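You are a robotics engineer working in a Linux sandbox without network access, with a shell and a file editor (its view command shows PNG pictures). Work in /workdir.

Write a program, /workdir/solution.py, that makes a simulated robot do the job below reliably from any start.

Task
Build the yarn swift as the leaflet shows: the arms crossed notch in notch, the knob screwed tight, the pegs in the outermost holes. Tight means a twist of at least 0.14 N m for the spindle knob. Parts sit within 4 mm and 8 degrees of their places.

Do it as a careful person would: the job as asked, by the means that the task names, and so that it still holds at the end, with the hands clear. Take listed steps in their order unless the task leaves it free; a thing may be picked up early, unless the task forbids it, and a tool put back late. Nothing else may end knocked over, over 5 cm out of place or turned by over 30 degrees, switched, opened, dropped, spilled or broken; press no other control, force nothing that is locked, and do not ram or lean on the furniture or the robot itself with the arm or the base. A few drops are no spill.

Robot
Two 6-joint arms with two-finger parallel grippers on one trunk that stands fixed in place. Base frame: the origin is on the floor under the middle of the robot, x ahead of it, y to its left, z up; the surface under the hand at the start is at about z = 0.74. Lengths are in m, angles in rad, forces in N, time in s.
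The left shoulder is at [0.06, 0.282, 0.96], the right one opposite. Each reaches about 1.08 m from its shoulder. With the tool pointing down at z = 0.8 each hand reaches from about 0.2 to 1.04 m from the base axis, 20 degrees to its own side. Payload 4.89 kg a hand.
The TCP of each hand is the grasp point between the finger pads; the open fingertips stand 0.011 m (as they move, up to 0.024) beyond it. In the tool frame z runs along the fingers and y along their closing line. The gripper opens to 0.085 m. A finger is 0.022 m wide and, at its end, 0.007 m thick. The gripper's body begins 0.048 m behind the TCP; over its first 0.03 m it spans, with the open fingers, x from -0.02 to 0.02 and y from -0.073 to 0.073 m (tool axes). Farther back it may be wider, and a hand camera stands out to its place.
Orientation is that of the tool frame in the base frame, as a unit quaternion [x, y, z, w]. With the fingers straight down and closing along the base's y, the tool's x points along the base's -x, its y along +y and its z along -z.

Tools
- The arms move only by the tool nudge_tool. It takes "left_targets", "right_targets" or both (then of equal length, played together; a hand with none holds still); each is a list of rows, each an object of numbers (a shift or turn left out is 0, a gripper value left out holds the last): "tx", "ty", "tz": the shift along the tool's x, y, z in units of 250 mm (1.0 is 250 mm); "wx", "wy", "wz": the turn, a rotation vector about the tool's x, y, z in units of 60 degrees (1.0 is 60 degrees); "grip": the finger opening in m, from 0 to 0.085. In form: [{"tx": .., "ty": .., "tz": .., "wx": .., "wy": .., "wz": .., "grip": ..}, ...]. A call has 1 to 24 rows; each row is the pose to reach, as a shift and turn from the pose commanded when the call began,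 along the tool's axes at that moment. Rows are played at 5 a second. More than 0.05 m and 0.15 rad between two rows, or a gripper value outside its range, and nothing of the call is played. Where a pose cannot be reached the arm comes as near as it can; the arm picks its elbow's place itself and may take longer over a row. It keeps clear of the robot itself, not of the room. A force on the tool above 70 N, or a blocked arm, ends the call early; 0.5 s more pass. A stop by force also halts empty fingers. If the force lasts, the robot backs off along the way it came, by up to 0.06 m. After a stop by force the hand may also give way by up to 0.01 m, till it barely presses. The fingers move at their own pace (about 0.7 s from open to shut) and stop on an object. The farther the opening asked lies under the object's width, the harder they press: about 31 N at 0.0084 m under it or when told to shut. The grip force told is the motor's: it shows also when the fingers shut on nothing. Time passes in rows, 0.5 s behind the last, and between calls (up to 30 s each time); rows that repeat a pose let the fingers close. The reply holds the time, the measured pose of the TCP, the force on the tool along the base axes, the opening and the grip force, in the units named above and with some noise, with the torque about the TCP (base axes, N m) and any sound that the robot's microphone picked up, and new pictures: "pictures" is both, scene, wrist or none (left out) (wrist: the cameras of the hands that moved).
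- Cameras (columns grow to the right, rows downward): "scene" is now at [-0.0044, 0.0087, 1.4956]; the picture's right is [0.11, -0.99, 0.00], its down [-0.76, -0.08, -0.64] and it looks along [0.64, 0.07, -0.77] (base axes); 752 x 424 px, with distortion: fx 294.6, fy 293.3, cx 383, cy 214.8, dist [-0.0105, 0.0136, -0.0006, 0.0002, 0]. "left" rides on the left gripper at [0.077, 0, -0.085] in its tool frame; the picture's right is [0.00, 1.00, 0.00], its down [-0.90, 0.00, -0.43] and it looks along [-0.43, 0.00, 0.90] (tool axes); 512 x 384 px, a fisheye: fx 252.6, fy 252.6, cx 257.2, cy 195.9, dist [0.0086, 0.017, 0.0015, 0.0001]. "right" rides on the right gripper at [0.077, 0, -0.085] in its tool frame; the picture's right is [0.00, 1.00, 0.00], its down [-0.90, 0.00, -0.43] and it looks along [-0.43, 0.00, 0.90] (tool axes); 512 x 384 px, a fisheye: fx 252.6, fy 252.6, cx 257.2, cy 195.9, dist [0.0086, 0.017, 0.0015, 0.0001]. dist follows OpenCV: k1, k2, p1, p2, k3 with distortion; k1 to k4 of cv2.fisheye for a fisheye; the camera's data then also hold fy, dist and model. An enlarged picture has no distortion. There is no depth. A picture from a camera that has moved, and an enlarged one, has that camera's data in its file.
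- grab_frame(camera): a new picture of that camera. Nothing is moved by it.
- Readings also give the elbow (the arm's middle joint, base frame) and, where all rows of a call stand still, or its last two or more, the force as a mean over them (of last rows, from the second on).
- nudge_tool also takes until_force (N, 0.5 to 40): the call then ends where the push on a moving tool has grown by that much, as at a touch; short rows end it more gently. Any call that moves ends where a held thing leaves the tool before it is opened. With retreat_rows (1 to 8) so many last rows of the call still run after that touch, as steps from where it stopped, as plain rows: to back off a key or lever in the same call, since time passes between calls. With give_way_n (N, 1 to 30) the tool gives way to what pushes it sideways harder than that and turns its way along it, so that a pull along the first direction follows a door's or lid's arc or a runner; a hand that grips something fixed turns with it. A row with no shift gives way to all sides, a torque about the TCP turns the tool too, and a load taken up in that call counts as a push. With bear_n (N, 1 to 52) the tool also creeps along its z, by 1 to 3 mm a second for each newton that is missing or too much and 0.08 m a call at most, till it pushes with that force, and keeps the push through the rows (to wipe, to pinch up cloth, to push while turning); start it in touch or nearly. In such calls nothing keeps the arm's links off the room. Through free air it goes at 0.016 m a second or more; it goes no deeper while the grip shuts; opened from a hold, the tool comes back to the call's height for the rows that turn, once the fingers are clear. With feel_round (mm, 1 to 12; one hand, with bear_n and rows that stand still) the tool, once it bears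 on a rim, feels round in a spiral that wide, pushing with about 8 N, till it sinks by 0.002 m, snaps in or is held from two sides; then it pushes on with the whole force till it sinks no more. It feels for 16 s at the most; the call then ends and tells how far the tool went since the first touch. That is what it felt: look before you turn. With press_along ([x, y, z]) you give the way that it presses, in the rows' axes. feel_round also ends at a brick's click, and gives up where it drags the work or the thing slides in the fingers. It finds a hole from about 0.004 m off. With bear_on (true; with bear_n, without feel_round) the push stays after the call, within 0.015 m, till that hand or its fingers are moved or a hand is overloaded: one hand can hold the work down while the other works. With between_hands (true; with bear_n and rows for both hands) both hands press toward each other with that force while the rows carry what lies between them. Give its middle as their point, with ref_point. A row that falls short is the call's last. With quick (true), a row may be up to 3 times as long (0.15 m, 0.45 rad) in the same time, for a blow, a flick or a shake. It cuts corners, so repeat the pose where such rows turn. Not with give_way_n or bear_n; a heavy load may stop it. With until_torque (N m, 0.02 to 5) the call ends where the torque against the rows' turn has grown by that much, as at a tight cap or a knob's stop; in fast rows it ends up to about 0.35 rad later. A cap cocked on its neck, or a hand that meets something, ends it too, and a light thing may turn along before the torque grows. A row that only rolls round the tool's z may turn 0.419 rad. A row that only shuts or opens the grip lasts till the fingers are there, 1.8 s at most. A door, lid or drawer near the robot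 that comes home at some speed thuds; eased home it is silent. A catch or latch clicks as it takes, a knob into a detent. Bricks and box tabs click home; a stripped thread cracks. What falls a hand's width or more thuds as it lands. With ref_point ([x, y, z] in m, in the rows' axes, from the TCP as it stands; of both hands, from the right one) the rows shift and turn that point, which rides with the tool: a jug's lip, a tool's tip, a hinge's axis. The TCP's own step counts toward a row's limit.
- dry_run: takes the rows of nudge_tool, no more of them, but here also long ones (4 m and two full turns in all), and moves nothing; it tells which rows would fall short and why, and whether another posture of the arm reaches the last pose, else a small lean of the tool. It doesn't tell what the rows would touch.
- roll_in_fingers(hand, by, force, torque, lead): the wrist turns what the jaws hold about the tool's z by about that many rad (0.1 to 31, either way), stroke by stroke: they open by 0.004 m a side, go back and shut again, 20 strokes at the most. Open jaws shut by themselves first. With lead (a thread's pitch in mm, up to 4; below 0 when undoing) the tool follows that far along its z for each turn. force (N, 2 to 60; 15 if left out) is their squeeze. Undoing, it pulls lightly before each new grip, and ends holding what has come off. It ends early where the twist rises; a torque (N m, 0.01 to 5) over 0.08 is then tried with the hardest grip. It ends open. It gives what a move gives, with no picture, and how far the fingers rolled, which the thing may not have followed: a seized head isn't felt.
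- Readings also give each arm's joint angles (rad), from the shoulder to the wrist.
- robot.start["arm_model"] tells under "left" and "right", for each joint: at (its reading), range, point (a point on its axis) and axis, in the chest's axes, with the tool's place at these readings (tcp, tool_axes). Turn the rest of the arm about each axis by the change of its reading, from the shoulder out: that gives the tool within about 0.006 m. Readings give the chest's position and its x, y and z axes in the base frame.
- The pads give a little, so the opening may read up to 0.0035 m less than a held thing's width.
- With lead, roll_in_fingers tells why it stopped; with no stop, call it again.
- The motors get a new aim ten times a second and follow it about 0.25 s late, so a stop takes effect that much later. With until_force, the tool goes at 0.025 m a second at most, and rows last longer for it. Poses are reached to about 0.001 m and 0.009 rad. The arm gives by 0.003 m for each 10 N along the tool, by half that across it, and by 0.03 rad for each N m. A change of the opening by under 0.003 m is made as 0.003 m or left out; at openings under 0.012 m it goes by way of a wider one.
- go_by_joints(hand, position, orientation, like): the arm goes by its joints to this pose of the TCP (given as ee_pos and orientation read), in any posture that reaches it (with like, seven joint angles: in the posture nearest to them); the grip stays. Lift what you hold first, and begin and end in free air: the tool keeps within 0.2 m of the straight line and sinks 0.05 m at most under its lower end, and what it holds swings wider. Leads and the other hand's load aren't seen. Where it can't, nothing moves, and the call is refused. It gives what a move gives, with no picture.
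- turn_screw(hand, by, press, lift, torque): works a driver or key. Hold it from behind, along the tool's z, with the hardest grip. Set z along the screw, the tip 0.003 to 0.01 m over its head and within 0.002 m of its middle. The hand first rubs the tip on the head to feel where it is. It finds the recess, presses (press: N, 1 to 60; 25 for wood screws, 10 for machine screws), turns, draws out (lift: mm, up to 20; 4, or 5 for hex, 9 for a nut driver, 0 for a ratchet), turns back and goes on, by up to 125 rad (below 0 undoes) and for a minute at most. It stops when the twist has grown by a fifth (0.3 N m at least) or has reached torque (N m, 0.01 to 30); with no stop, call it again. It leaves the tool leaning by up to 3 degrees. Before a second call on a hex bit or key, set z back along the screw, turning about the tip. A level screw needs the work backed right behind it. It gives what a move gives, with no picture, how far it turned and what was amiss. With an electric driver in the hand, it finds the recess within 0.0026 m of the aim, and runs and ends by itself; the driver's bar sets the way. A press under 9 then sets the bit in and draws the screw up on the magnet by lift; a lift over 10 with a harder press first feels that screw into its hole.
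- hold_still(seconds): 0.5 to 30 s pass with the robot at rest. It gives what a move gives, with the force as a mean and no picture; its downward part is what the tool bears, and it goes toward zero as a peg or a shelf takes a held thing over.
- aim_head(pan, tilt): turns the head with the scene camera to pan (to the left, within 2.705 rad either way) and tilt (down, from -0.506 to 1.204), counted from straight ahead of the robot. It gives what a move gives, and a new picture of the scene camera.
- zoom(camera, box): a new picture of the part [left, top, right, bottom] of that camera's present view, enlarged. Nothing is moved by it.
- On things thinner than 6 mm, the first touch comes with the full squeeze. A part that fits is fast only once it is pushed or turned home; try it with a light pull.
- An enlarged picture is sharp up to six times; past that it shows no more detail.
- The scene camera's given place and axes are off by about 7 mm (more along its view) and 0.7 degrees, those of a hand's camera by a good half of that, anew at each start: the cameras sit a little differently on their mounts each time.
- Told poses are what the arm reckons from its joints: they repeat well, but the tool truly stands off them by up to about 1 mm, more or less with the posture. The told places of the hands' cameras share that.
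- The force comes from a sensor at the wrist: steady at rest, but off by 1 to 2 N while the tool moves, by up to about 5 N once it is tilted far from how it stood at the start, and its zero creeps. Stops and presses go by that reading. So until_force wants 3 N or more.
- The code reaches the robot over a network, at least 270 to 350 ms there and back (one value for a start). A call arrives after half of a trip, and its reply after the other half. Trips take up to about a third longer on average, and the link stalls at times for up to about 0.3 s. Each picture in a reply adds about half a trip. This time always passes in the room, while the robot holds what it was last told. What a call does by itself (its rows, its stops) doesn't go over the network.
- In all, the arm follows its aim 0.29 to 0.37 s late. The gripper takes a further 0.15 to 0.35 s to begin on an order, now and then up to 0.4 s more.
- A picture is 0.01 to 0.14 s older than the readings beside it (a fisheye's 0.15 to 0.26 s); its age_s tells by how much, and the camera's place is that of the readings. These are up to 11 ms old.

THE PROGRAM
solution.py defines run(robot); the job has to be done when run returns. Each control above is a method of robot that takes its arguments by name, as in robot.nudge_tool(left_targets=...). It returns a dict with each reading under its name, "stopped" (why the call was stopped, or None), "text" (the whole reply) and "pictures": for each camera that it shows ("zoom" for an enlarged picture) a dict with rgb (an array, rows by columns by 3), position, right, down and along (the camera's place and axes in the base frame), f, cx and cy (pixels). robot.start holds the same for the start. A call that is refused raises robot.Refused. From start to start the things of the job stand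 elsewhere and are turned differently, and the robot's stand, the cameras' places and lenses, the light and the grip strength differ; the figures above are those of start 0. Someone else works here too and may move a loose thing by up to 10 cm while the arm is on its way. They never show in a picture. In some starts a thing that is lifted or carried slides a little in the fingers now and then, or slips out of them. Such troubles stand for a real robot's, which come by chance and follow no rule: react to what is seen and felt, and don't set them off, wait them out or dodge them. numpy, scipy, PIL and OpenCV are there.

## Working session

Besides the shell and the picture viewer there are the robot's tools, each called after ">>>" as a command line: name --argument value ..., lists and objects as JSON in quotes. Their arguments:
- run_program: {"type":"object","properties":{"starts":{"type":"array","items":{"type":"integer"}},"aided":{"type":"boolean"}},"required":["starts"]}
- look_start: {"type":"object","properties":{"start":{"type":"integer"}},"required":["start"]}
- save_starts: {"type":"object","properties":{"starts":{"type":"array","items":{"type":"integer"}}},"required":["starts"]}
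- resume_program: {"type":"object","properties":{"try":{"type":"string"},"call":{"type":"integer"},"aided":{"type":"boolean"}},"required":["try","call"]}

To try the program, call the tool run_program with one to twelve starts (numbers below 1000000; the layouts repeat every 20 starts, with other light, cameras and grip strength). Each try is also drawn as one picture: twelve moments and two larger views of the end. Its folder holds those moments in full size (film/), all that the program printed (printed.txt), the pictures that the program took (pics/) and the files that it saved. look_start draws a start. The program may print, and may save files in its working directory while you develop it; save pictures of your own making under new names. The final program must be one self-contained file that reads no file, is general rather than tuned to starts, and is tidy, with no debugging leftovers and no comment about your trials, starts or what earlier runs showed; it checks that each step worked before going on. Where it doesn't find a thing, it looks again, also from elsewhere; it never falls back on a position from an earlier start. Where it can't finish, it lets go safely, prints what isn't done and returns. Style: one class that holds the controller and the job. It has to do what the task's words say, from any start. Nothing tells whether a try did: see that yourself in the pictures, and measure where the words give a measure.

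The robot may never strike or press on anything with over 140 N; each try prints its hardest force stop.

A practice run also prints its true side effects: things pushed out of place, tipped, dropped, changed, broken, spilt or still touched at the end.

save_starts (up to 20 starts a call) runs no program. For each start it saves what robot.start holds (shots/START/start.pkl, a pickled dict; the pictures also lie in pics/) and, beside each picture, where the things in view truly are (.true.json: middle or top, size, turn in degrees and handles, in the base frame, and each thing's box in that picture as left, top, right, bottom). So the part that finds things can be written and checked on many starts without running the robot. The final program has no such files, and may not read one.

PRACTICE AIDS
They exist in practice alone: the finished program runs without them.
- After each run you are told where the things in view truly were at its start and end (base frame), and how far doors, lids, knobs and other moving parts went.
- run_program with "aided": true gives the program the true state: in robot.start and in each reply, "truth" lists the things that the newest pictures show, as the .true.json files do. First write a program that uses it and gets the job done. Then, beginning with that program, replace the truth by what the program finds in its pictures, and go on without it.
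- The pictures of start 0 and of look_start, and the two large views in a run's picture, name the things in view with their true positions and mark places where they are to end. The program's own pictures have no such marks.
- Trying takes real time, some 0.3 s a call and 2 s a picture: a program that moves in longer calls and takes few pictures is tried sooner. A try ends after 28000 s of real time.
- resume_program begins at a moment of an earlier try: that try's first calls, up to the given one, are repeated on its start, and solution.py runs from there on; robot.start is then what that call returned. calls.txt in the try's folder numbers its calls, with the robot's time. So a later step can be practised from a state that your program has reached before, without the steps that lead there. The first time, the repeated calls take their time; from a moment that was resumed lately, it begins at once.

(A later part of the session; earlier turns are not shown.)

```bash
cd /workdir && sed -n 380,730p ctl.py
```

```text
        self.move(hand, leaned(hand, over), grip)
        if over[2, 3] > goal[2, 3]:
            self.move(hand, goal)

    def view_from(self, hand, goal):
        """Goes with open fingers to this pose, or as near to it as the arm reaches."""
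        inward = unit((shoulder(hand) - goal[:3, 3]) * [1, 1, 0])
        poses = [frame(way * inward) @ goal for way in np.arange(0, 0.3, 0.01)]
        self.travel(hand, next((pose for pose in poses if reachable(hand, self.overhead(pose))), goal), WIDE_OPEN)

    def lower(self, hand, depth, slow_first=0.0, slow_last=0.005, force=5.0, sway=0.0):
        """Lowers the hand by depth or to a touch; True if it touched. It goes slowly over the first and the last
        stretch, and with a sway it circles on the way, so that a part finds into its hole."""
        slow_first, slow_last = min(slow_first, depth / 2), min(slow_last, depth / 2)
        between = np.linspace(slow_first, depth - slow_last, max(5, int(depth / 0.04) + 2))[1:]
        marks = np.unique(np.r_[np.arange(MM, slow_first, MM), between, depth - np.arange(0, slow_last, MM)].round(5))
        rows = np.arange(len(marks))
        radii = sway * np.interp(rows, [1, 3, rows[-1] - 3, rows[-1]], [0, 1, 0.7, 0])
        shifts = np.c_[radii * np.cos(rows), radii * np.sin(rows), -marks] @ self.aim[hand][:3, :3]
        return self.play(hand, np.c_[shifts, 0 * shifts], until_force=force)

    def jiggle(self, hand, radius):
        """Bears lightly on the held part and circles, so that it drops in where it has caught on an edge."""
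        angles = np.linspace(0, 18, 24)
        radii = radius * np.interp(angles, [0, 6, 16, 18], [0.4, 1, 1, 0])
        self.play(hand, np.c_[radii * np.cos(angles), radii * np.sin(angles), np.zeros((24, 4))], bear_n=4.0)
        self.aim[hand] = self.tool(hand)

    def set_grip(self, hand, opening):
        self.play(hand, np.zeros((2, 6)), min(opening, WIDE_OPEN))

    def park(self, hand):
        goal = frame(self.foot + [-0.05, SIDES[hand] * 0.4, 0.28], pointing_down())
        if np.linalg.norm(step_between(self.aim[hand], goal)) > 0.03:
            self.travel(hand, goal)

    def take_over(self, hand):
        """Makes this the working hand, with the other one out of its way."""
        self.hand = hand
        self.park(OTHER[hand])
        return hand

    def hand_for(self, point):
        """The hand on the point's side of the foot; in the middle the working hand will do."""
        side = point[1] - self.foot[1]
        return self.take_over(self.hand if abs(side) < 0.1 else "left" if side > 0 else "right")

    # ---- looking

    def look(self, hand, at=None, margin=0.01):
        """A picture from a hand's camera: the whole view, or enlarged around the points at."""
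        if at is None:
            picture = self.call("grab_frame", camera=hand)["pictures"][hand]
        else:
            lens = self.robot.start["pictures"][hand]
            camera = self.tool(hand) @ self.mount[hand]
            pixels = project(Shot(*[None] * 4, camera, lens["f"], [lens["cx"], lens["cy"]], lens["dist"]), at)
            border = margin * lens["f"] / np.linalg.norm(at - camera[:3, 3], axis=1).min()
            middle, half = (pixels.min(0) + pixels.max(0)) / 2, max(np.ptp(pixels, axis=0).max() / 2 + border, 45)
            box = np.clip(np.r_[middle - half, middle + half], 0, lens["rgb"].shape[1::-1] * 2)
            picture = self.call("zoom", camera=hand, box=[int(side) for side in box])["pictures"]["zoom"]
        tool = frame(self.tool(hand)[:3, 3], picture_axes(picture) @ CAMERA_MOUNT[:3, :3].T)
        shot = make_shot(picture, tool @ self.mount[hand])
        for box in gripper_boxes(self.opening(hand)):
            mask_out(shot, apply(tool, corners_of(box)))
        return shot

    def spot_foot(self, picture):
        shot = make_shot(picture, frame(picture["position"], picture_axes(picture)))
        seen = search(shot, "foot", frame(WORK_MIDDLE), 0.35, leeway(0.3, 0.002), 4)[0]
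        note("spot", seen)
        if seen.support > 0.45:
            self.foot = seen.pose[:3, 3]
        return seen.support > 0.45

    def find_foot(self):
        """Finds the foot roughly with the head's camera, if need be with the hands aside and the head turned."""
        if self.spot_foot(self.call("grab_frame", camera="scene")["pictures"]["scene"]):
            return
        for hand in SIDES:
            self.travel(hand, frame((0.5, SIDES[hand] * 0.55, 1.1), pointing_down()))
        for pan, tilt in ((0, 0.9), (0.3, 0.8), (-0.3, 0.8), (0, 1.1)):
            if self.spot_foot(self.call("aim_head", pan=pan, tilt=tilt)["pictures"]["scene"]):
                return
        raise RuntimeError("the foot is not to be seen")

    def calibrate(self, hand):
        """Finds how the hand's camera sits on its mount from several views of the foot; gives the foot's place."""
        views = [(0, 0, 0, 0), (0, -0.4, 0, 0.015), (0, 0.45, 0, -0.015), (1.4, 0, 0, 0.03),
                 (0, 0, 0.35, 0), (0, 0, -0.35, 0), (-1.4, 0, 0, -0.03)]
        marks = np.array([FOOT_HEIGHT * UP, SPINDLE_HEIGHT * UP])
        spread, shots, foot, mount = leeway(0.02, 0.02, 0.02), [], self.foot, self.mount[hand]
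        self.take_over(hand)
        azimuth = np.arctan2(*(foot - shoulder(hand))[1::-1])
        for yaw, tilt, roll, aside in views:
            rotations = [pointing_down(azimuth + yaw, share * tilt, share * roll) for share in (1, 0.7, 0.4, 0)]
            poses = [frame(foot + marks[1] - rotation @ [0.015, aside, 0.055], rotation) for rotation in rotations]
            self.view_from(hand, next((pose for pose in poses if reachable(hand, pose)), poses[-1]))
            shots.append(self.look(hand, apply(frame(foot), surface("foot")), 0.012 if shots else 0.03))
            if len(shots) == 1:
                first = best_of(search(shots[0], "foot", frame(foot + rise * UP), 0.06, spread)[0]
                                for rise in np.linspace(-0.014, 0.014, 5))
                if first.support < 0.45:
                    raise RuntimeError("the foot is not where it was seen")
                foot = first.pose[:3, 3]
        tools = [shot.camera @ np.linalg.inv(mount) for shot in shots]

        def misses(values, seen):
            errors = [apply(tool @ stepped(CAMERA_MOUNT, values[:6]), points) - values[6:] - marks
                      for tool, points in zip(tools, seen)]
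            return np.r_[np.ravel(errors) / (0.3 * MM), values[:6] / np.repeat([0.005, 0.008], 3)]

        for radius, rises in ((0.015, (-0.006, 0, 0.006)), (0.003, (0,))):
            sighted = []
            for tool, shot in zip(tools, shots):
                shot = shot._replace(camera=tool @ mount)
                found = best_of(search(shot, "foot", frame(foot + rise * UP), radius, spread, 2)[0] for rise in rises)
                sighted.append(apply(np.linalg.inv(shot.camera) @ found.pose, marks))
            solved = least_squares(misses, np.r_[np.zeros(6), foot], loss="soft_l1", x_scale=MM, args=(sighted,))
            mount, foot = stepped(CAMERA_MOUNT, solved.x[:6]), solved.x[6:]
        worst = np.abs(solved.fun[:-6]).reshape(len(views), -1).max(1) * 0.3 * MM
        note("mount", solved.x * 1e3, worst * 1e3)
        if np.sum(worst > MM) > 1:
            raise RuntimeError("the views of the foot don't agree")
        self.mount[hand] = mount
        return foot

    def get_bearings(self):
        """Finds the foot, calibrates both hand cameras on it and makes both arms reckon alike."""
        self.find_foot()
        self.foot = self.calibrate("right")
        foot = self.calibrate("left")
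        if np.linalg.norm(self.foot - foot) > 0.004:
            self.foot = foot
        self.offset["left"] = self.offset["left"] + self.foot - foot
        self.aim["left"][:3, 3] += self.foot - foot

    def look_down_on(self, point):
        hand = self.hand_for(point)
        self.view_from(hand, frame((point[0] + 0.017, point[1], self.foot[2] + 0.255), pointing_down()))
        return hand

    def measure_arm(self, hand, rough):
        """The arm that lies about here, from enlarged pictures: all of it from above and from the side, and then its
        middle, to tell which face has the notch."""
        kind, shots = "lower arm", []
        middle, rotation = middle_of(kind, rough), pointing_down(wrapped(heading(rough) + np.pi / 2, np.pi))
        for aside in (-0.1, 0.05):
            self.view_from(hand, frame(middle + rotation @ [aside, 0, -0.14], rotation))
            shots.append(self.look(hand, apply(rough, surface(kind))))
        pose, support = fit_arm(shots, frame(middle, turn(heading(rough) * UP)))
        shot = self.look(hand, body(kind, pose), 0.003)
        note("faces", [round(close_up(shot, kind, face, 0.002).support, 2) for face in (pose, flipped(kind, pose))])
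        pose = max(pose, flipped(kind, pose), key=lambda face: close_up(shot, kind, face, 0.002).support)
        note("arm", Sighting(pose, support), middle_of(kind, pose) * 1e3, "tilt", np.degrees(np.arccos(pose[2, 2])).round())
        return Sighting(pose, support)

    def find_arms(self, hand, centre):
        """The loose arms in view. The two are alike: the one that lies on top, or has its notch more upward,
        serves as the lower arm."""
        shot, kinds, tried = self.look(hand), [kind for kind in ARMS if self.wanted(kind)], []
        seen = [Sighting(pose if kind == "lower arm" else flipped(kind, pose), support)
                for kind, pose, support in self.loose if kind in ARMS and support
                and both_ways(shot, kind, fit([shot], kind, pose, leeway(MM, MM), windows=(2, 1.5)).pose) > 0.6]
        for bar in bars(shot, centre + 0.027 * UP) if len(seen) < len(kinds) else ():
            poses = [arm.pose for arm in seen]
            if len(seen) == len(kinds) or len(tried) == 4:
                break
            if in_line(bar, tried + poses) or apart(bar[:3, 3], self.foot) < 0.05:
                continue
            tried.append(bar)
            arm = fit_arm([shot], bar)
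            note("  bar", arm)
            if arm.support > 0.38 and not in_line(arm.pose, poses):
                arm = self.measure_arm(hand, arm.pose)
                if arm.support > 0.5 and not in_line(arm.pose, poses):
                    seen.append(arm)

        def precedence(arm):
            return arm.pose[2, 2] + 50 * (middle_of("lower arm", arm.pose)[2] - centre[2] - SLEEPER_TOP - ARM_HEIGHT / 2)

        if len(seen) == 1 and abs(precedence(seen[0]) + 1) < 0.2:
            kinds = kinds[-1:]
        return [Loose(kind, pose if kind == "lower arm" else flipped(kind, pose), support)
                for kind, (pose, support) in zip(kinds, sorted(seen, key=precedence, reverse=True))]

    def known(self, kind, pose):
        """The loose turned part that was seen standing just here before, if there is one."""
        return next((thing for thing in self.loose if thing.kind == kind and thing.support
                     and thing.pose[2, 2] > 0.999 and apart(thing.pose[:3, 3], pose[:3, 3]) < 0.006), None)

    def find_standing(self, hand, shot, centre):
        """The loose turned parts that stand upright."""
        hints = [Loose(kind, *hint) for kind in PARTS if self.wanted(kind) and kind in SECTIONS
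                 for hint in search(shot, kind, frame(centre + TRAY_FLOOR * UP), PATCH, leeway(1, 0.004),
                                    self.wanted(kind) + 4)
                 if hint.support > 0.42 and apart(hint.pose[:3, 3], self.foot) > 0.085]
        seen = []
        for kind, pose, support in sorted(hints, key=lambda hint: (not self.known(*hint[:2]), -hint.support)):
            thing, points = self.known(kind, pose), body(kind, pose)
            if not thing and share_in_view(shot, points) > 0.4:
                thing = Loose(kind, *search(self.look(hand, points), kind, pose, 0.004, leeway(0.004, 0.004))[0])
                note("  checked", kind, round(support, 2), Sighting(*thing[1:]))
            if thing and thing.support > 0.55 and not any(thing is other for other in seen):
                seen.append(thing)
                mask_out(shot, points)
        return seen

    def doubted(self, kind, pose):
        """Whether the hand has come for a part at this spot twice and found none."""
        return sum(apart(middle_of(kind, pose), spot) < 0.01 for spot in self.phantoms) >= 2

    def look_closer(self, hand, kind, pose):
        """The toppled part that may lie about here, as an enlarged picture shows it."""
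        shot = self.look(hand, body(kind, pose), 0.015)
        across = unit(np.cross(UP, pose[:3, 2]))
        starts = [stepped(pose, np.r_[0, 0, 0, pitch * across + yaw * UP])
                  for pitch in (0, -0.2, 0.2) for yaw in (0, -0.08, 0.08)]
        starts = [frame(middle_of(kind, pose) - middle_of(kind, start)) @ start for start in starts]
        fitted = [close_up(shot, kind, start, 0.004).pose for start in starts]
        return best_of(Loose(kind, found, both_ways(shot, kind, found)) for found in fitted)

    def find_toppled(self, hand, shot, centre, kind):
        """A loose part of this kind that has fallen over, as a list of one or none."""
        priors = [resting(kind, turn(yaw * UP) @ turn([fall, 0, 0]), centre + TRAY_FLOOR * UP)
                  for fall in PARTS[kind].falls for yaw in np.radians(np.arange(0, 1 if fall == np.pi else 360, 6))]
        hints = [Sighting(pose, both_ways(shot, kind, pose) * share_in_view(shot, body(kind, pose))) for prior in priors
                 for pose, _ in search(shot, kind, prior, PATCH, leeway(1, 0.004, 0.03, 0.1))]
        checked = []
        for pose, support in sorted(hints, key=lambda hint: -hint.support):
            if support < 0.38 or len(checked) == 4 or any(thing.support > 0.7 for thing in checked):
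                break
            if all(apart(middle_of(kind, pose), middle_of(kind, thing.pose)) > 0.012 for thing in checked):
                thing = self.look_closer(hand, kind, pose)
                checked.append(thing._replace(support=0.0) if self.doubted(kind, thing.pose) else thing)
                note("  toppled", kind, Sighting(pose, support), Sighting(*checked[-1][1:]), middle_of(kind, thing.pose) * 1e3)
        return [best_of(checked)] if any(thing.support > 0.55 for thing in checked) else []

    def survey(self, point, kinds, toppled=False):
        """Looks over the bench around point for loose parts, above all for these kinds; gives those it sees."""
        centre = np.r_[point[:2], self.foot[2]]
        hand = self.look_down_on(centre)
        shot = self.look(hand, centre + corners_of([(-PATCH, -PATCH, 0), (PATCH, PATCH, 0)]), 0.015)
        seen = self.find_standing(hand, shot._replace(free=shot.free.copy()), centre)
        seen = [thing for thing in seen if not self.doubted(thing.kind, thing.pose)]
        if set(kinds) & set(ARMS):
            seen += self.find_arms(hand, centre)
        for kind, pose in self.obstacles(seen):
            mask_out(shot, apply(pose, surface(kind)), 0)
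        for kind in kinds if toppled else ():
            if all(thing.kind != kind for thing in seen):
                seen += self.find_toppled(hand, shot, centre, kind)
        unseen = [thing for thing in self.loose
                  if all(apart(thing.pose[:3, 3], other.pose[:3, 3]) > 0.015 for other in seen)]
        likely = seen + sorted(unseen, key=lambda thing: -apart(thing.pose[:3, 3], centre))
        self.loose = [thing for kind in PARTS for thing in [one for one in likely if one.kind == kind][:self.wanted(kind)]]
        return seen

    def patches(self):
        """Places from which the bench around the foot is seen piece by piece, those beside it first."""
        rows = ((-0.06, (0.34, -0.34)), (-0.18, (0,)), (-0.06, (-0.2, -0.5, 0.2, 0.5)),
                (-0.2, (0.48, 0.25, -0.25, -0.48)), (0.06, (-0.48, -0.25, 0, 0.25, 0.48)))
        return [self.foot + [x, y, 0] for x, ys in rows for y in ys]

    def missing(self):
        return [kind for kind in PARTS if sum(thing.kind == kind for thing in self.loose) < self.wanted(kind)]

    def take_stock(self):
        for point in self.patches():
            if self.missing():
                self.survey(point, self.missing() if abs(point[1] - self.foot[1]) < 0.3 else [])
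        note("stock", self.missing(), *("\n  %s %s %.2f" % (t.kind, t.pose[:3, 3] * 1e3, t.support) for t in self.loose))
        self.berths = [thing.pose for thing in self.loose if thing.kind in ARMS]
        self.mark_trays()

    def mark_trays(self):
        """Notes the racks, each known by its pair of pegs, and the rims of the trays that they stand in."""
        for first, second in combinations([thing.pose[:3, 3] for thing in self.loose if thing.kind == "peg"], 2):
            if abs(apart(first, second) - 0.09) < 0.005:
                middle, along = (first + second) / 2, first - second
                rack = frame((*middle[:2], self.foot[2]), turn(np.arctan2(along[1], along[0]) * UP))
                boxes = [[(-0.08, -0.015, 0), (0.08, 0.015, 0.024)]]
                for side in (-1, 1):
                    boxes += [np.sort([(side * 0.115, -0.15, 0), (side * 0.12, 0.15, 0.023)], 0),
                              np.sort([(-0.12, side * 0.145, 0), (0.12, side * 0.15, 0.023)], 0)]
                self.fixtures = np.vstack([self.fixtures, *(apply(rack, filled(box)) for box in boxes)])

    def locate(self, kind, side):
        """A loose part of this kind, seen just now, by choice from this side of the bench; it is sought where it was,
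        and then all over the bench."""
        places = sorted((middle_of(kind, thing.pose) for thing in self.loose if thing.kind == kind),
                        key=lambda point: -side * point[1]) or [self.aim[self.hand][:3, 3].copy()]
        for point in places + sorted(self.patches(), key=lambda point: apart(point, places[0])):
            seen = [thing for thing in self.survey(point, [kind], toppled=True) if thing.kind == kind]
            if seen:
                return min(seen, key=lambda thing: apart(thing.pose[:3, 3], point))
        raise LookupError("no loose %s is to be seen" % kind)

    # ---- picking up and letting go

    def grasp_tilt(self, hand, kind, end):
        """The least tilt of the hand on the part with which the arm reaches the part's place."""
        _, target, mouth = self.target(kind, end)
        over = frame(apply(target, mouth) + [0.015, 0, 0.02])
        for tilt in np.arange(0, 0.65, 0.1) if PARTS[kind].hold > 0.02 else [0.0]:
            tool = grasp_pose(kind, over, bearing(hand, over[:3, 3]), tilt)
            if reachable(hand, self.overhead(tool, Held(hand, kind, np.linalg.inv(tool) @ over, over))):
                break
        return tilt

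    def best_grasp(self, hand, kind, pose, end, others, floor=0.0):
        """The grasp that the arm can take and that leaves the hand the most room among the points others."""
        tilt = self.grasp_tilt(hand, kind, end) if pose[2, 2] > 0.7 else 0.0

        def merit(grasp):
            possible = reachable(hand, raised(grasp.tool, 0.07)) and lowest(grasp.tool, grasp.width) > floor
            space, yaw = room(grasp, others), wrapped(heading(grasp.tool) + np.pi + 0.3 * (kind in ARMS))
            return possible, space > 0.5 * MM, space - grasp.cost - MM * abs(yaw)

        grasp = max(grasps(kind, pose, tilt), key=merit)
        note("grasp", kind, "yaw", np.degrees(wrapped(heading(grasp.tool) + np.pi)).round(), "tilt", tilt, np.array(grasp[2:]) * 1e3, [bool(v) for v in merit(grasp)[:2]], round(room(grasp, others) * 1e3, 1))
        return grasp

    def take(self, hand, kind, grasp):
        """Lowers the open hand round the part and shuts it; gives how the part then sits in the hand."""
        self.move(hand, just_above(kind, grasp))
        if self.lower(hand, self.aim[hand][2, 3] - grasp.tool[2, 3]):
            note("touched", (self.tool(hand)[2, 3] - grasp.tool[2, 3]) * 1e3)
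            if self.tool(hand)[2, 3] > grasp.tool[2, 3] + 0.006:
                fingertips = [box[1] * [0, 1, 1] for box in gripper_boxes(self.opening(hand))[::4]]
                self.fixtures = np.vstack([self.fixtures, apply(self.tool(hand), fingertips)])
                raise RuntimeError("the fingers met something beside the %s" % kind)
            self.move(hand, raised(self.aim[hand], MM))
        self.set_grip(hand, 0)
        note("gripped", self.opening(hand), self.reading[hand + "_ft_force"], step_between(grasp.tool, self.tool(hand)) * 1e3)
        if abs(self.opening(hand) + 0.0015 - grasp.width) > 0.0045:
            self.phantoms.append(middle_of(kind, grasp.part))
            self.set_grip(hand, max(grasp.width, self.opening(hand)) + SPARE)
            raise RuntimeError("the fingers did not shut on the %s" % kind)
        grip = np.linalg.inv(self.tool(hand)) @ grasp.part
        return frame((0, -middle_of(kind, grip)[1], 0)) @ grip

    def shove(self, hand, kind, pose, others):
        """Drags a lying part away from what is too close beside it, with the shut fingertips on its top."""
        points, middle = body(kind, pose), middle_of(kind, pose)
        along = unit(pose[:3, 0 if kind in ARMS else 2] * [1, 1, 0])
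        side = np.cross(UP, along)
        away = -side * np.sign(side @ (others[np.argmin(np.linalg.norm(others - middle, axis=1))] - middle))
        top = points[np.argmax(points[:, 2])]
        spot = middle if kind in ARMS else middle + along * (along @ (top - middle)) - 0.006 * away
        yaw = wrapped(np.arctan2(side[1], side[0]), np.pi)
```

```bash
cd /workdir && sed -n 730,1073p ctl.py
```

```text
        yaw = wrapped(np.arctan2(side[1], side[0]), np.pi)
        self.travel(hand, frame((*spot[:2], top[2] + fingertip(0) + 0.008), pointing_down(yaw)), 0)
        if self.lower(hand, 0.02, 0.01, 0.01):
            note("shove", away, self.tool(hand)[:3, 3] * 1e3, top * 1e3)
            way = self.aim[hand][:3, :3].T @ away
            self.play(hand, np.outer(np.arange(1, 17) * 0.0015, np.r_[way, 0, 0, 0]), bear_n=4.0)
            self.aim[hand] = self.tool(hand)

    def pick(self, thing, end):
        kind, pose, _ = thing
        hand = self.hand_for(pose[:3, 3])
        loose = [other for other in self.loose if other is not thing]
        things = self.obstacles(other for other in loose if other.support) + [("foot", frame(self.foot))]
        others = np.vstack([self.fixtures, *(apply(place, surface(other)) for other, place in things)])
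        others = others[apart(others, pose[:3, 3]) < 0.2]
        bottom = body(kind, pose)[:, 2].min()
        stacked = kind in ARMS and bottom > self.foot[2] + SLEEPER_TOP + 0.008
        grasp = self.best_grasp(hand, kind, pose, end, others, bottom + 0.005 * stacked)
        self.travel(hand, raised(just_above(kind, grasp), 0.026), grasp.width + SPARE)
        shot = self.look(hand, body(kind, pose))
        found, support = close_up(shot, kind, grasp.part, 0.008)
        note("pick", kind, Sighting(found, support), (found[:3, 3] - grasp.part[:3, 3]) * 1e3)
        if support < 0.45:
            self.phantoms.append(middle_of(kind, pose))
            self.loose = loose + [thing._replace(support=0.0)]
            raise RuntimeError("the %s is not where it was" % kind)
        sunk, toward_eye = self.foot[2] - body(kind, found)[:, 2].min(), shot.camera[:3, 3] - middle_of(kind, found)
        found = frame(toward_eye * max(sunk, 0) / toward_eye[2]) @ found
        grasp = grasp._replace(part=found, tool=found @ np.linalg.inv(grasp.part) @ grasp.tool)
        try:
            self.held = Held(hand, kind, self.take(hand, kind, grasp), found)
        except RuntimeError:
            lying = kind in ARMS or abs(pose[2, 2]) < 0.7
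            if lying and room(grasp, others) < MM and apart(pose[:3, 3], self.foot) > 0.05:
                self.shove(hand, kind, found, others)
            raise
        self.loose = loose

    def hold_out(self):
        """Holds a toppled part out between the arms with the hand level, which turns it upright by a quarter."""
        hand, kind = self.held[:2]

        def holding(roll, tilt):
            rotation = pointing_down(bearing(hand, MEETING_POINT), tilt) @ turn(roll * UP)
            return frame(MEETING_POINT - rotation @ middle_of(kind, self.held.grip), rotation)

        roll = max((np.pi / 2, -np.pi / 2, 0), key=lambda roll: round((holding(roll, np.pi / 2) @ self.held.grip)[2, 2]))
        self.travel(hand, holding(roll, 0))
        self.check_grip(self.look(hand, body(kind, self.tool(hand) @ self.held.grip), 0.018))
        self.move(hand, holding(roll, np.pi / 2))

    def hand_over(self, end):
        """Takes the part that one hand holds out from above with the other one."""
        giver, kind, grip, _ = self.held
        taker, pose, opening = OTHER[giver], self.tool(giver) @ grip, self.opening(giver) + SPARE
        others = np.vstack([apply(self.tool(giver), filled(box, 0.005)) for box in hand_boxes(opening)])
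        grasp = self.best_grasp(taker, kind, pose, end, others)
        over = raised(grasp.tool, 0.07)
        self.move(taker, raised(self.aim[taker], over[2, 3] - self.aim[taker][2, 3]))
        self.travel(taker, over, grasp.width + SPARE)
        try:
            grip = self.take(taker, kind, grasp)
        except self.troubles:
            self.move(taker, over)
            raise
        origin = resting(kind, grasp.part[:3, :3], self.foot + [0.09, SIDES[taker] * 0.13, 0])
        self.held, self.hand = Held(taker, kind, grip, origin), taker
        try:
            self.set_grip(giver, opening)
        finally:
            self.move(giver, self.aim[giver] @ frame((0, 0, -0.08)))
        self.park(giver)

    def release(self):
        hand, self.held = self.held.hand, None
        self.set_grip(hand, self.opening(hand) + SPARE + 0.002)
        self.rise(hand)

    def go_through(self, *actions):
        """Does each of the actions, also where one before it has failed."""
        for action in actions:
            try:
                action()
            except self.troubles as trouble:
                print("While clearing the hands: %s" % trouble)

    def resting_place(self):
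        """Where the held part may be set down: where it came from, or for an arm the freer of the arms' first places."""
        _, kind, grip, origin = self.held
        if kind not in ARMS or not self.berths:
            return origin
        others = [thing.pose[:3, 3] for thing in self.loose if thing.kind in ARMS] or [self.foot]
        berth = max(self.berths, key=lambda pose: apart(pose[:3, 3], others[0]))
        along = berth[:3, 0] * np.sign(berth[1, 0])
        rotation = pointing_down(np.arctan2(-along[1], -along[0])) @ grip[:3, :3]
        rotation = swing(rotation[:, 0], along * np.sign(along @ rotation[:, 0])) @ rotation
        return resting(kind, rotation, berth[:3, 3])

    def let_go(self):
        """Sets a part that is still in the hand down, and lifts the hand clear."""
        if self.held:
            (hand, kind, grip, _), origin = self.held, self.resting_place()
            place = origin @ np.linalg.inv(grip)
            self.go_through(partial(self.take_over, hand), partial(self.travel, hand, raised(place, 0.025)))
            depth = max(self.aim[hand][2, 3] - place[2, 3], 0) + 0.002
            self.go_through(partial(self.lower, hand, depth, slow_first=0.01, sway=MM * (kind == "peg")))
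            self.loose.append(Loose(kind, origin, 0.0))
        self.go_through(self.release if self.held else partial(self.rise, self.hand))

    # ---- putting in place

    def seat(self, kind, end=0):
        """Where the part belongs; end counts the ends of the cross, from that of the lower arm on the right."""
        quarter = end if PARTS[kind].count > 1 else kind == "upper arm"
        pose = frame(self.foot + PARTS[kind].level * UP, turn((self.cross + quarter * np.pi / 2) * UP))
        return pose @ frame((ARM_HOLES[-1] * (PARTS[kind].count > 1), 0, 0))

    def target(self, kind, end):
        """What the part goes onto or into: its kind, its pose, and the point of it where the part enters."""
        if kind == "peg":
            return "arm end", raised(self.seat(kind, end), TENON), np.zeros(3)
        if kind == "roller":
            return "peg", self.seat("peg", end), PARTS["peg"].height * UP
        return "tip", frame(self.foot + SPINDLE_HEIGHT * UP), np.zeros(3)

    def holding_at(self, point):
        """The tool pose that holds the part upright at point, and an arm along its seat."""
        hand, kind, grip, _ = self.held
        yaw = heading(self.seat(kind)) if kind in ARMS else bearing(hand, point)
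        rotation = swing(pointing_down(yaw) @ grip[:3, 2], UP) @ pointing_down(yaw)
        if kind in ARMS:
            rotation = turn(wrapped(yaw - heading(rotation @ grip[:3, :3]), np.pi) * UP) @ rotation
        return frame(point - rotation @ grip[:3, 3], rotation)

    def check_grip(self, shot):
        """Finds how the part sits in the fingers now, where it may have slid or swung."""
        hand, kind, grip, _ = self.held
        tool = shot.camera @ np.linalg.inv(self.mount[hand])
        spread = leeway(0.003, 0.003, 0.04, 0.02) if kind in ARMS else leeway(0.002, 0.002, 0.003)
        shifted = (tool @ frame((0, 0, slide), turn([0, angle, 0])) @ grip
                   for slide in (0, 0.005, 0.01) for angle in np.linspace(-0.3, 0.3, 13))
        found = unless_beaten(search(shot, kind, tool @ grip, 0.006, spread)[0],
                              (search(shot, kind, pose, 0.006, spread, 1)[0] for pose in shifted))
        note("in hand", kind, found, "change", step_between(grip, np.linalg.inv(tool) @ found.pose) * 1e3, "open", self.opening(hand))
        if found.support < 0.4:
            raise RuntimeError("the %s is not seen clearly in the hand" % kind)
        self.held = self.held._replace(grip=np.linalg.inv(tool) @ found.pose)
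        mask_out(shot, outline(shot, kind, found.pose)[0])

    def take_aim(self, end):
        """Holds the part beside its target and sights both in one picture; gives the point where it enters."""
        hand, kind = self.held[:2]
        target_kind, target, mouth = self.target(kind, end)
        beyond = turn(bearing(hand, target[:3, 3]) * UP)[:, 0] * (0.006 + PARTS[kind].width * 0.3)
        aside = self.seat(kind)[:3, 1] * 0.03 if kind in ARMS else beyond
        point = apply(target, mouth) + 0.02 * UP + aside
        for _ in range(3):
            self.travel(hand, self.holding_at(point))
            both = np.vstack([body(kind, self.tool(hand) @ self.held.grip), apply(target, mouth)])
            shot = self.look(hand, both, 0.018)
            self.check_grip(shot)
            if np.linalg.norm(step_between(self.aim[hand], self.holding_at(point))[3:]) < 0.08:
                break
        found = search(shot, target_kind, target, 0.008,
                       leeway(0.004, 0.0003, 0.02 * (target_kind == "peg"), 0.02 * (target_kind == "arm end")))[0]
        note("target", target_kind, found, (apply(found.pose, mouth) - apply(target, mouth)) * 1e3)
        if found.support < 0.45:
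            raise RuntimeError("the place for the %s is not where it was" % kind)
        if target_kind != "tip":
            self.cross += wrapped(np.arctan2(*(found.pose[:3, 3] - self.foot)[1::-1]) - heading(target))
        elif kind == "upper arm":
            lower = fit([shot], "lower arm", self.seat("lower arm"), leeway(0.001, 0.001, 0.01, 0.05))
            note("lower", lower)
            if lower.support > 0.4:
                self.cross = heading(lower.pose)
                mouth = np.clip((lower.pose - found.pose)[:3, 3] * [0.7, 0.7, 0], -0.6 * MM, 0.6 * MM)
        return apply(found.pose, mouth)

    def home(self, level):
        """Whether the held part has come down far enough to be let go."""
        hand, kind, grip, _ = self.held
        note("inserted", (apply(self.tool(hand), grip[:3, 3])[2] - level) * 1e3, self.reading[hand + "_ft_force"], self.tool(hand)[:3, 3] * 1e3)
        return apply(self.tool(hand), grip[:3, 3])[2] < level + PARTS[kind].slack

    def insert(self, end):
        """Lowers the part onto its place, a little too far: the cross gives way, so only a stop tells of a miss."""
        hand, kind = self.held[:2]
        force = 10.0 if kind in ("column", "ring", "collar", "knob") else 5.0
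        for attempt in range(5):
            point, level = self.take_aim(end) + 0.003 * UP, self.seat(kind, end)[2, 3]
            self.move(hand, self.holding_at(point))
            sway = min(0.8 + attempt * 0.3, 1.5) * MM * (kind == "peg")
            self.lower(hand, point[2] - level + 0.003, 0.009, 0.008, force, sway)
            for radius in () if kind == "peg" else (1.2, 1.5, 1.8):
                if not self.home(level):
                    self.jiggle(hand, radius * MM)
            if self.home(level):
                return
        raise RuntimeError("the %s does not go home" % kind)

    def sight_on(self, kind, seat):
        """The part as a picture shows it in this place or a little above it; None if it isn't there."""
        hand = self.hand
        if apart(self.aim[hand][:3, 3], seat[:3, 3]) > 0.05 or self.aim[hand][2, 3] > seat[2, 3] + 0.16:
            hand = self.hand_for(seat[:3, 3])
            self.view_from(hand, frame(seat[:3, 3] + (PARTS[kind].height + 0.05) * UP, pointing_down()))
        shot = self.look(hand, body(kind, seat), 0.015)
        spread = leeway(0.001, 0.003, 0.02, 0.05) if kind in ARMS else leeway(0.002, 0.003, 0.02)
        found = best_of(search(shot, kind, raised(seat, rise), 0.004, spread)[0] for rise in (0, 0.005, 0.01))
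        note("sits", kind, found, (found.pose[:3, 3] - seat[:3, 3]) * 1e3)
        return Loose(kind, *found) if found.support > 0.45 else None

    def sits(self, thing, seat):
        return thing is not None and abs(thing.pose[2, 3] - seat[2, 3]) < 0.003

    def find_swift(self):
        """Looks again where the foot stands and how the cross is turned."""
        shot = self.look(self.look_down_on(self.foot))
        found = unless_beaten(fit([shot], "foot", frame(self.foot), leeway(0.003, 0.0003)),
                              search(shot, "foot", frame(self.foot), 0.13, leeway(0.1, 0.0003)))
        note("foot", found)
        if found.support > 0.35 and apart(found.pose[:3, 3], self.foot) > 0.002:
            self.foot = found.pose[:3, 3]
        if not self.wanted("lower arm"):
            kind, period = ("lower arm", np.pi) if self.wanted("upper arm") else ("upper arm", np.pi / 2)
            seat = self.seat(kind)
            found = best_of(fit([shot], kind, seat @ frame(rotation=turn(yaw * UP)), leeway(0.002, 0.002, 0, 0.05))
                            for yaw in np.radians(np.arange(-90, 90, 2)))
            note("cross", found)
            if found.support > 0.45:
                self.cross += wrapped(heading(found.pose) - heading(seat), period)

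    def put_on(self, kind, end=0, side=0):
        """Brings a part to its place and sees it sit there; after any trouble it looks again and begins anew."""
        there = None
        for _ in range(10):
            offered = False
            try:
                self.pick(there or self.locate(kind, side), end)
                while self.held.grip[2, 2] > -0.7:
                    self.hold_out()
                    self.hand_over(end)
                offered = True
                self.insert(end)
                self.release()
            except self.troubles as trouble:
                print("Trouble with the %s: %s" % (kind, trouble))
                note("TROUBLE")
                self.let_go()
                self.find_swift()
            there = self.sight_on(kind, self.seat(kind, end)) if offered or there else None
            if there:
                self.loose = [thing for thing in self.loose
                              if thing.kind != kind or apart(thing.pose[:3, 3], there.pose[:3, 3]) > 0.05]
            if self.sits(there, self.seat(kind, end)):
                self.cross = heading(there.pose) if kind == "lower arm" else self.cross
                self.placed.append((kind, end))
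                return
        raise RuntimeError("the %s could not be put on" % kind)

    def twist(self, hand):
        """Twists the knob on by hand, little by little; gives the greatest twist that it stood."""
        rest, greatest = self.reading[hand + "_torque"][2], 0.0
        self.set_grip(hand, 0)
        for _ in range(12):
            self.play(hand, np.outer([0.01, 0.02, 0.02, 0.02], [0, 0, 0, 0, 0, 1]))
            greatest = max(greatest, self.reading[hand + "_torque"][2] - rest)
            note("twist", self.reading[hand + "_torque"][2] - rest)
            if greatest >= TWIST_AIM:
                break
        self.set_grip(hand, PARTS["knob"].width + SPARE)
        return greatest

    def tighten(self):
        hand, part = self.hand, PARTS["knob"]
        for _ in range(6):
            self.travel(hand, raised(grasp_pose("knob", self.seat("knob"), 0), 0.04), part.width + SPARE)
            shot = self.look(hand, body("knob", self.seat("knob")), 0.015)
            knob = best_of(fit([shot], "knob", frame(self.foot + level * UP), leeway(0.002, 0.002, 0.02))
                           for level in np.linspace(KNOB_HOME, part.level, 4))
            note("knob", knob)
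            if knob.support < 0.45:
                raise RuntimeError("the knob is not on the spindle")
            grasp = grasp_pose("knob", frame(knob.pose[:3, 3]), 0)
            self.move(hand, raised(grasp, 0.025))
            self.lower(hand, 0.025)
            for _ in range(3):
                reply = self.call("roll_in_fingers", hand=hand, by=24.0, force=15.0, torque=TWIST_AIM, lead=THREAD_LEAD)
                self.aim[hand] = self.tool(hand)
                level = knob.pose[2, 3] + self.aim[hand][2, 3] - grasp[2, 3] - self.foot[2]
                note("rolled", level * 1e3, reply["stopped"])
                if reply["stopped"] or level < KNOB_HOME - MM:
                    break
            tight = self.twist(hand) >= TWIST_LEAST
            self.rise(hand)
            home = frame(self.foot + KNOB_HOME * UP)
            if tight and self.sits(self.sight_on("knob", home), home):
                return
        raise RuntimeError("the knob does not get tight")

    # ---- the job

    def prepare(self):
        for attempt in range(3):
            try:
                self.get_bearings()
                break
            except RuntimeError as trouble:
                if attempt == 2:
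                    raise
                print("Looking again: %s" % trouble)
        self.take_stock()

    def put_on_ends(self, kind):
        """Serves the four ends of the cross, first the two that suit the working hand, each pair from its side."""
        self.find_swift()
        side = SIDES[self.hand]
        across = side * np.array([0.3 * np.sign(self.foot[1]), 1, 0])
        for index, end in enumerate(sorted(range(4), key=lambda end: -across @ self.seat(kind, end)[:3, 3])):
            self.put_on(kind, end, side if index < 2 else -side)

    def steps(self):
        steps = [("finding the parts", self.prepare)]
        steps += [(kind, partial(self.put_on, kind)) for kind, part in PARTS.items() if part.count == 1]
        steps += [("tightening the knob", self.tighten)]
        return steps + [(kind + "s", partial(self.put_on_ends, kind)) for kind in ("peg", "roller")]

    def build(self):
        steps = self.steps()
        try:
            while steps:
                steps[0][1]()
                steps.pop(0)
        except (*self.troubles, LookupError) as trouble:
            print("Stopped: %s. Not done: %s." % (trouble, ", ".join(name for name, _ in steps)))
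        else:
            print("The swift is built.")
        self.go_through(self.let_go, *(partial(self.park, hand) for hand in SIDES))


def run(robot):
    SwiftBuilder(robot).build()
#END
def note(*a): pass
```

```bash
cd /workdir && for s in 0 2 5 7 9 10; do echo "=== $s"; grep -nE "PLAN|DROP|Trouble|faces|Stopped|built|While" runs/019_start$s/printed.txt | cut -c1-190; done
```

```text
=== 0
19:#59 faces [0.49, 0.32]
22:#64 faces [0.71, 0.57]
39:#67 PLAN [('upper arm', 0), ('knob', 0), ('peg', 2), ('roller', 0)]
77:#128 DROP upper arm 0.0 [511.1   53.01 869.76]
79:Trouble with the upper arm: the upper arm has left the fingers
85:#141 faces [0.67, 0.48]
115:#192 DROP knob 0.0 [ 525.67 -272.31  880.5 ]
117:Trouble with the knob: the knob has left the fingers
162:Trouble with the knob: the knob does not go home
198:Trouble with the knob: the knob is not seen clearly in the hand
244:Trouble with the knob: the knob does not go home
290:Trouble with the knob: the knob does not go home
336:Trouble with the knob: the knob does not go home
382:Trouble with the knob: the knob does not go home
444:#634 DROP peg 0.0 [627.94 497.86 939.79]
446:Trouble with the peg: the peg has left the fingers
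474:#684 DROP roller 0.0 [705.86 482.22 890.45]
475:Trouble with the roller: the roller has left the fingers
524:The swift is built.
=== 2
19:#60 faces [0.72, 0.48]
22:#65 faces [0.67, 0.45]
39:#68 PLAN [('knob', 0), ('column', 0), ('peg', 2), ('roller', 3)]
43:#75 DROP column 0.0 [462.36 407.6  866.43]
44:Trouble with the column: the column has left the fingers
113:#196 DROP knob 0.45636021995912424 [ 513.24 -107.32  892.98]
114:Trouble with the knob: the knob has left the fingers
123:Stopped: no loose knob is to be seen. Not done: knob, tightening the knob, pegs, rollers.
=== 5
18:#57 faces [0.81, 0.36]
21:#65 faces [0.81, 0.57]
38:#69 PLAN [('knob', 0), ('collar', 0), ('peg', 1), ('roller', 1)]
86:#146 DROP collar 0.0 [ 425.82 -385.37  840.98]
87:Trouble with the collar: the collar has left the fingers
94:Stopped: no loose collar is to be seen. Not done: collar, knob, tightening the knob, pegs, rollers.
=== 7
18:#58 faces [0.62, 0.36]
21:#63 faces [0.71, 0.5]
39:#67 PLAN [('column', 0), ('collar', 0), ('peg', 1), ('roller', 0)]
43:#74 DROP column 0.0 [458.45 181.31 875.09]
45:Trouble with the column: the column has left the fingers
99:#172 DROP collar 0.0 [ 505.03 -516.6   856.78]
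101:Trouble with the collar: the collar has left the fingers
154:#255 DROP peg 0.6253427379978319 [ 687.94 -222.77 1000.1 ]
156:Trouble with the peg: the peg has left the fingers
189:Trouble with the peg: the peg is not where it was
201:Trouble with the peg: the peg is not where it was
225:Trouble with the peg: the peg is not where it was
239:Trouble with the peg: the peg is not where it was
257:Trouble with the peg: the peg is not where it was
277:Trouble with the peg: the peg is not where it was
290:Trouble with the peg: the peg is not where it was
312:Trouble with the peg: the peg is not where it was
324:Trouble with the peg: the peg is not where it was
351:Stopped: no loose peg is to be seen. Not done: pegs, rollers.
=== 9
19:#61 faces [0.81, 0.48]
22:#67 faces [0.59, 0.48]
39:#70 PLAN [('knob', 0), ('ring', 0), ('peg', 3), ('roller', 3)]
53:Trouble with the ring: the ring is not where it was
60:#103 DROP ring 0.282908533007334 [655.46 225.19 889.3 ]
62:Trouble with the ring: the ring has left the fingers
113:#187 DROP knob 0.0 [ 573.48 -327.86  866.  ]
114:Trouble with the knob: the knob has left the fingers
122:Stopped: no loose knob is to be seen. Not done: knob, tightening the knob, pegs, rollers.
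=== 10
19:#60 faces [0.71, 0.35]
22:#65 faces [0.5, 0.53]
41:#70 PLAN [('lower arm', 0), ('upper arm', 0), ('peg', 2), ('roller', 0)]
70:#116 DROP lower arm 0.16552800540662443 [493.04   8.4  891.73]
71:Trouble with the lower arm: the lower arm has left the fingers
78:#131 faces [0.86, 0.61]
81:#136 faces [0.9, 0.61]
103:#185 DROP upper arm 0.0 [512.05   3.35 879.43]
104:Trouble with the upper arm: the upper arm has left the fingers
111:#199 faces [0.82, 0.59]
185:#312 DROP peg 0.0 [626.58 441.71 918.55]
186:Trouble with the peg: the peg has left the fingers
220:#379 DROP roller 0.12135481850676308 [ 709.98 -330.44  975.96]
222:Trouble with the roller: the roller has left the fingers
273:The swift is built.
```

```bash
cd /workdir && cat pc.py grab.py rp.py dbg.py state.py; ls runs/019_start2 | head; ls runs/019_start2/pics | wc -l
```

```text
"""pc.py RUN cols scale calls... : sheet of the pictures of these calls"""
import sys,rp,glob,mont
run=glob.glob('runs/%s'%sys.argv[1])[0]; log=rp.load(run)
fs=[f for i in map(int,sys.argv[4:]) for k in log[i][2]['pictures'] for f in glob.glob(f"{run}/pics/{log[i][2]['_id']}_{k}.png")]
mont.mont(fs,'tmp/a.png',int(sys.argv[2]),float(sys.argv[3]))
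"""grab.py RUN calls... : the shots that look() made at these calls -> tmp/shots_RUN.pkl (replays with cheap searches cached)"""
import rp,sys,pickle,numpy as np,re
from ctl import *
def shots(run,calls):
    run='runs/'+run; log=rp.load(run); txt=open(run+'/printed.txt').read(); out={}
    ms=[np.array(m.split(),float)*1e-3 for m in re.findall(r'mount \[([^\]]*)\]',txt)][-2:]
    mount={'right':stepped(CAMERA_MOUNT,ms[0][:6]),'left':stepped(CAMERA_MOUNT,ms[1][:6])}
    off={'right':np.zeros(3),'left':ms[0][6:]-ms[1][6:]}
    reading={}
    for i,(n,k,r) in enumerate(log):
        if isinstance(r,dict): reading.update(r)
        if i in calls:
            hand=k['camera']; pic=list(rp.fill(run,i,r)['pictures'].values())[0]
            tool=frame(reading[hand+'_ee_pos']+off[hand],picture_axes(pic)@CAMERA_MOUNT[:3,:3].T)
            shot=make_shot(pic,tool@mount[hand])
            for box in gripper_boxes(reading[hand+'_gripper_width']): mask_out(shot,apply(tool,corners_of(box)))
            out[i]=(shot,r.get('truth'))
    return out
"""replay a recorded run offline and draw the fits:  rp.py RUN [call numbers]"""
import sys, pickle, importlib.util, glob, numpy as np, cv2
from PIL import Image
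import dbg
def load(run):
    log=pickle.load(open(run+'/log.pkl','rb'))
    ids=sorted({f.split('/')[-1].split('_')[0] for f in glob.glob(run+'/pics/*.png')},key=int); j=0
    for i,(n,k,r) in enumerate(log):
        if isinstance(r,dict) and r['pictures']: r['_id']=ids[j] if j<len(ids) else None; j+=1
    return log
def fill(run,i,r):
    for k,p in r['pictures'].items():
        f=glob.glob(f'{run}/pics/{r["_id"]}_{k}.png')
        if f: p['rgb']=np.array(Image.open(f[0]).convert('RGB'))
    return r
class End(BaseException): pass
class Fake:
    class Refused(Exception): pass
    def __init__(s,run,last=10**9):
        s.run=run; s.log=load(run); s.i=0; s.last=last; s.start=fill(run,0,s.log[0][2])
    def __getattr__(s,name):
        def f(**k):
            s.i+=1
            if s.i>=len(s.log) or s.i>s.last: raise End
            n,kk,r=s.log[s.i]
            if n!=name: print('DIVERGED',s.i,n,name); raise End
            if isinstance(r,str): raise s.Refused(r)
            return fill(s.run,s.i,r)
        return f
def module(path):
    spec=importlib.util.spec_from_file_location('sol',path); m=importlib.util.module_from_spec(spec); spec.loader.exec_module(m); return m
def replay(run,calls,code=None,quiet=True):
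    m=module(code or run+'/solution.py'); rob=Fake(run,max(calls)); out=[]
    if quiet: m.note=lambda *a:None
    orig=m.search
    def search(shot,kind,*a,**k):
        r=orig(shot,kind,*a,**k)
        if rob.i in calls: out.append(dict(i=rob.i,shot=shot._replace(free=shot.free.copy()),kind=kind,args=a,found=r))
        return r
    m.search=search
    try: m._run(rob)
    except End: pass
    return m,out
if __name__=='__main__':
    run=glob.glob('runs/%s*'%sys.argv[1])[0]; calls=set(map(int,sys.argv[2:]))
    m,out=replay(run,calls)
    dbg.outline=m.outline
    ims=[]
    for o in out:
        im=dbg.overlay(o['shot'],[(o['kind'],f.pose) for f in o['found'][:1]]).copy()
        cv2.putText(im,'%d %s %s'%(o['i'],o['kind'],[round(f.support,2) for f in o['found'][:3]]),(5,18),0,.55,(255,255,0),2); ims.append(im)
    dbg.sheet(ims,'tmp/a.png',min(4,len(ims)))
    pickle.dump([dict(o,shot=tuple(o['shot']),found=[tuple(f) for f in o['found']]) for o in out],open('tmp/out.pkl','wb'))
from vis import *
import vis
def overlay(shot, items, k=1):
    im=shot.rgb.copy(); im[shot.free==0]=(im[shot.free==0]*0.6+[0,0,90]).astype(np.uint8)
    im=cv2.resize(im,None,fx=k,fy=k,interpolation=cv2.INTER_CUBIC)
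    for kind,pose in items:
        p,t=outline(shot,kind,pose); px,n,u=image_edges(shot,p,t); o,c=nearest_edges(shot,px,n,1.5)
        for q,a,b,us in zip(px,o,c,u):
            if not us: continue
            x,y=((q+.5)*k-.5).round().astype(int)
            im[max(y,0):y+1+(k>1),max(x,0):x+1+(k>1)]=(0,255,0) if abs(a)<1 and b>.4 else (255,0,255)
    return im
def sheet(ims,out,cols,scale=1):
    h=max(i.shape[0] for i in ims);w=max(i.shape[1] for i in ims)
    M=np.zeros((h*((len(ims)+cols-1)//cols),w*cols,3),np.uint8)
    for k,i in enumerate(ims): M[h*(k//cols):h*(k//cols)+i.shape[0],w*(k%cols):w*(k%cols)+i.shape[1]]=i
    if scale!=1: M=cv2.resize(M,None,fx=scale,fy=scale,interpolation=cv2.INTER_AREA)
    cv2.imwrite(out,M[...,::-1])
def plain(pic):
    A=Rotation.from_matrix(np.array([pic['right'],pic['down'],pic['along']]).T).as_matrix()
    return Shot(pic['rgb'],*edge_maps(pic['rgb']),np.ones(pic['rgb'].shape[:2],np.uint8),frame(pic['position'],A),np.array([pic['f'],pic.get('fy',pic['f'])]),np.array([pic['cx'],pic['cy']]),np.array(pic['dist']) if pic.get('model')=='fisheye' else None)
"""state.py RUN CALL body.py : solution.py that goes on from that call with the controller's state of then"""
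import rp,sys,pickle,base64,io,contextlib,os,subprocess,numpy as np
run,call='runs/'+sys.argv[1],int(sys.argv[2])
cache='tmp/state_%s_%d.pkl'%(sys.argv[1],call)
def get(run,call):
    m=rp.module(run+'/solution.py'); m.note=lambda *a:None; rob=rp.Fake(run,call); b=m.SwiftBuilder(rob)
    with contextlib.redirect_stdout(io.StringIO()):
        try: b.build()
        except rp.End: pass
    placed=getattr(b,'placed',None)
    if placed is None: placed=[(k,0) for k in m.PARTS if m.PARTS[k].count==1 and not b.wanted[k]]
    return dict(offset=b.offset,mount=b.mount,hand=b.hand,foot=b.foot,cross=b.cross,loose=[tuple(t) for t in b.loose],placed=placed,fixtures=b.fixtures,held=tuple(b.held) if b.held else None,lens={h:{k:v for k,v in rob.start['pictures'][h].items() if k!='rgb'} for h in ('left','right')})
if not os.path.exists(cache): pickle.dump(get(run,call),open(cache,'wb'))
import zlib
blob=base64.b64encode(zlib.compress(open(cache,'rb').read())).decode()
open('tmp/x.py','w').write('''
import base64 as _b64, zlib as _z
def _restore(rec):
    b=SwiftBuilder(rec); s=_pickle.loads(_z.decompress(_b64.b64decode("%s")))
    b.__dict__.update(s); b.loose=[Loose(*t) for t in b.loose]; b.held=Held(*b.held) if b.held else None
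    rec.start['pictures']={h:dict(p,rgb=np.zeros((384,512,3),np.uint8)) for h,p in s['lens'].items()}
    b.aim={h:b.tool(h) for h in SIDES}
    return b
def _run(rec):
    _body(_restore(rec))
'''%blob+open(sys.argv[3]).read())
subprocess.run(['python3','build.py','tmp/x.py'])
calls.txt
film
film.png
log.pkl
pics
printed.txt
solution.py
178
```

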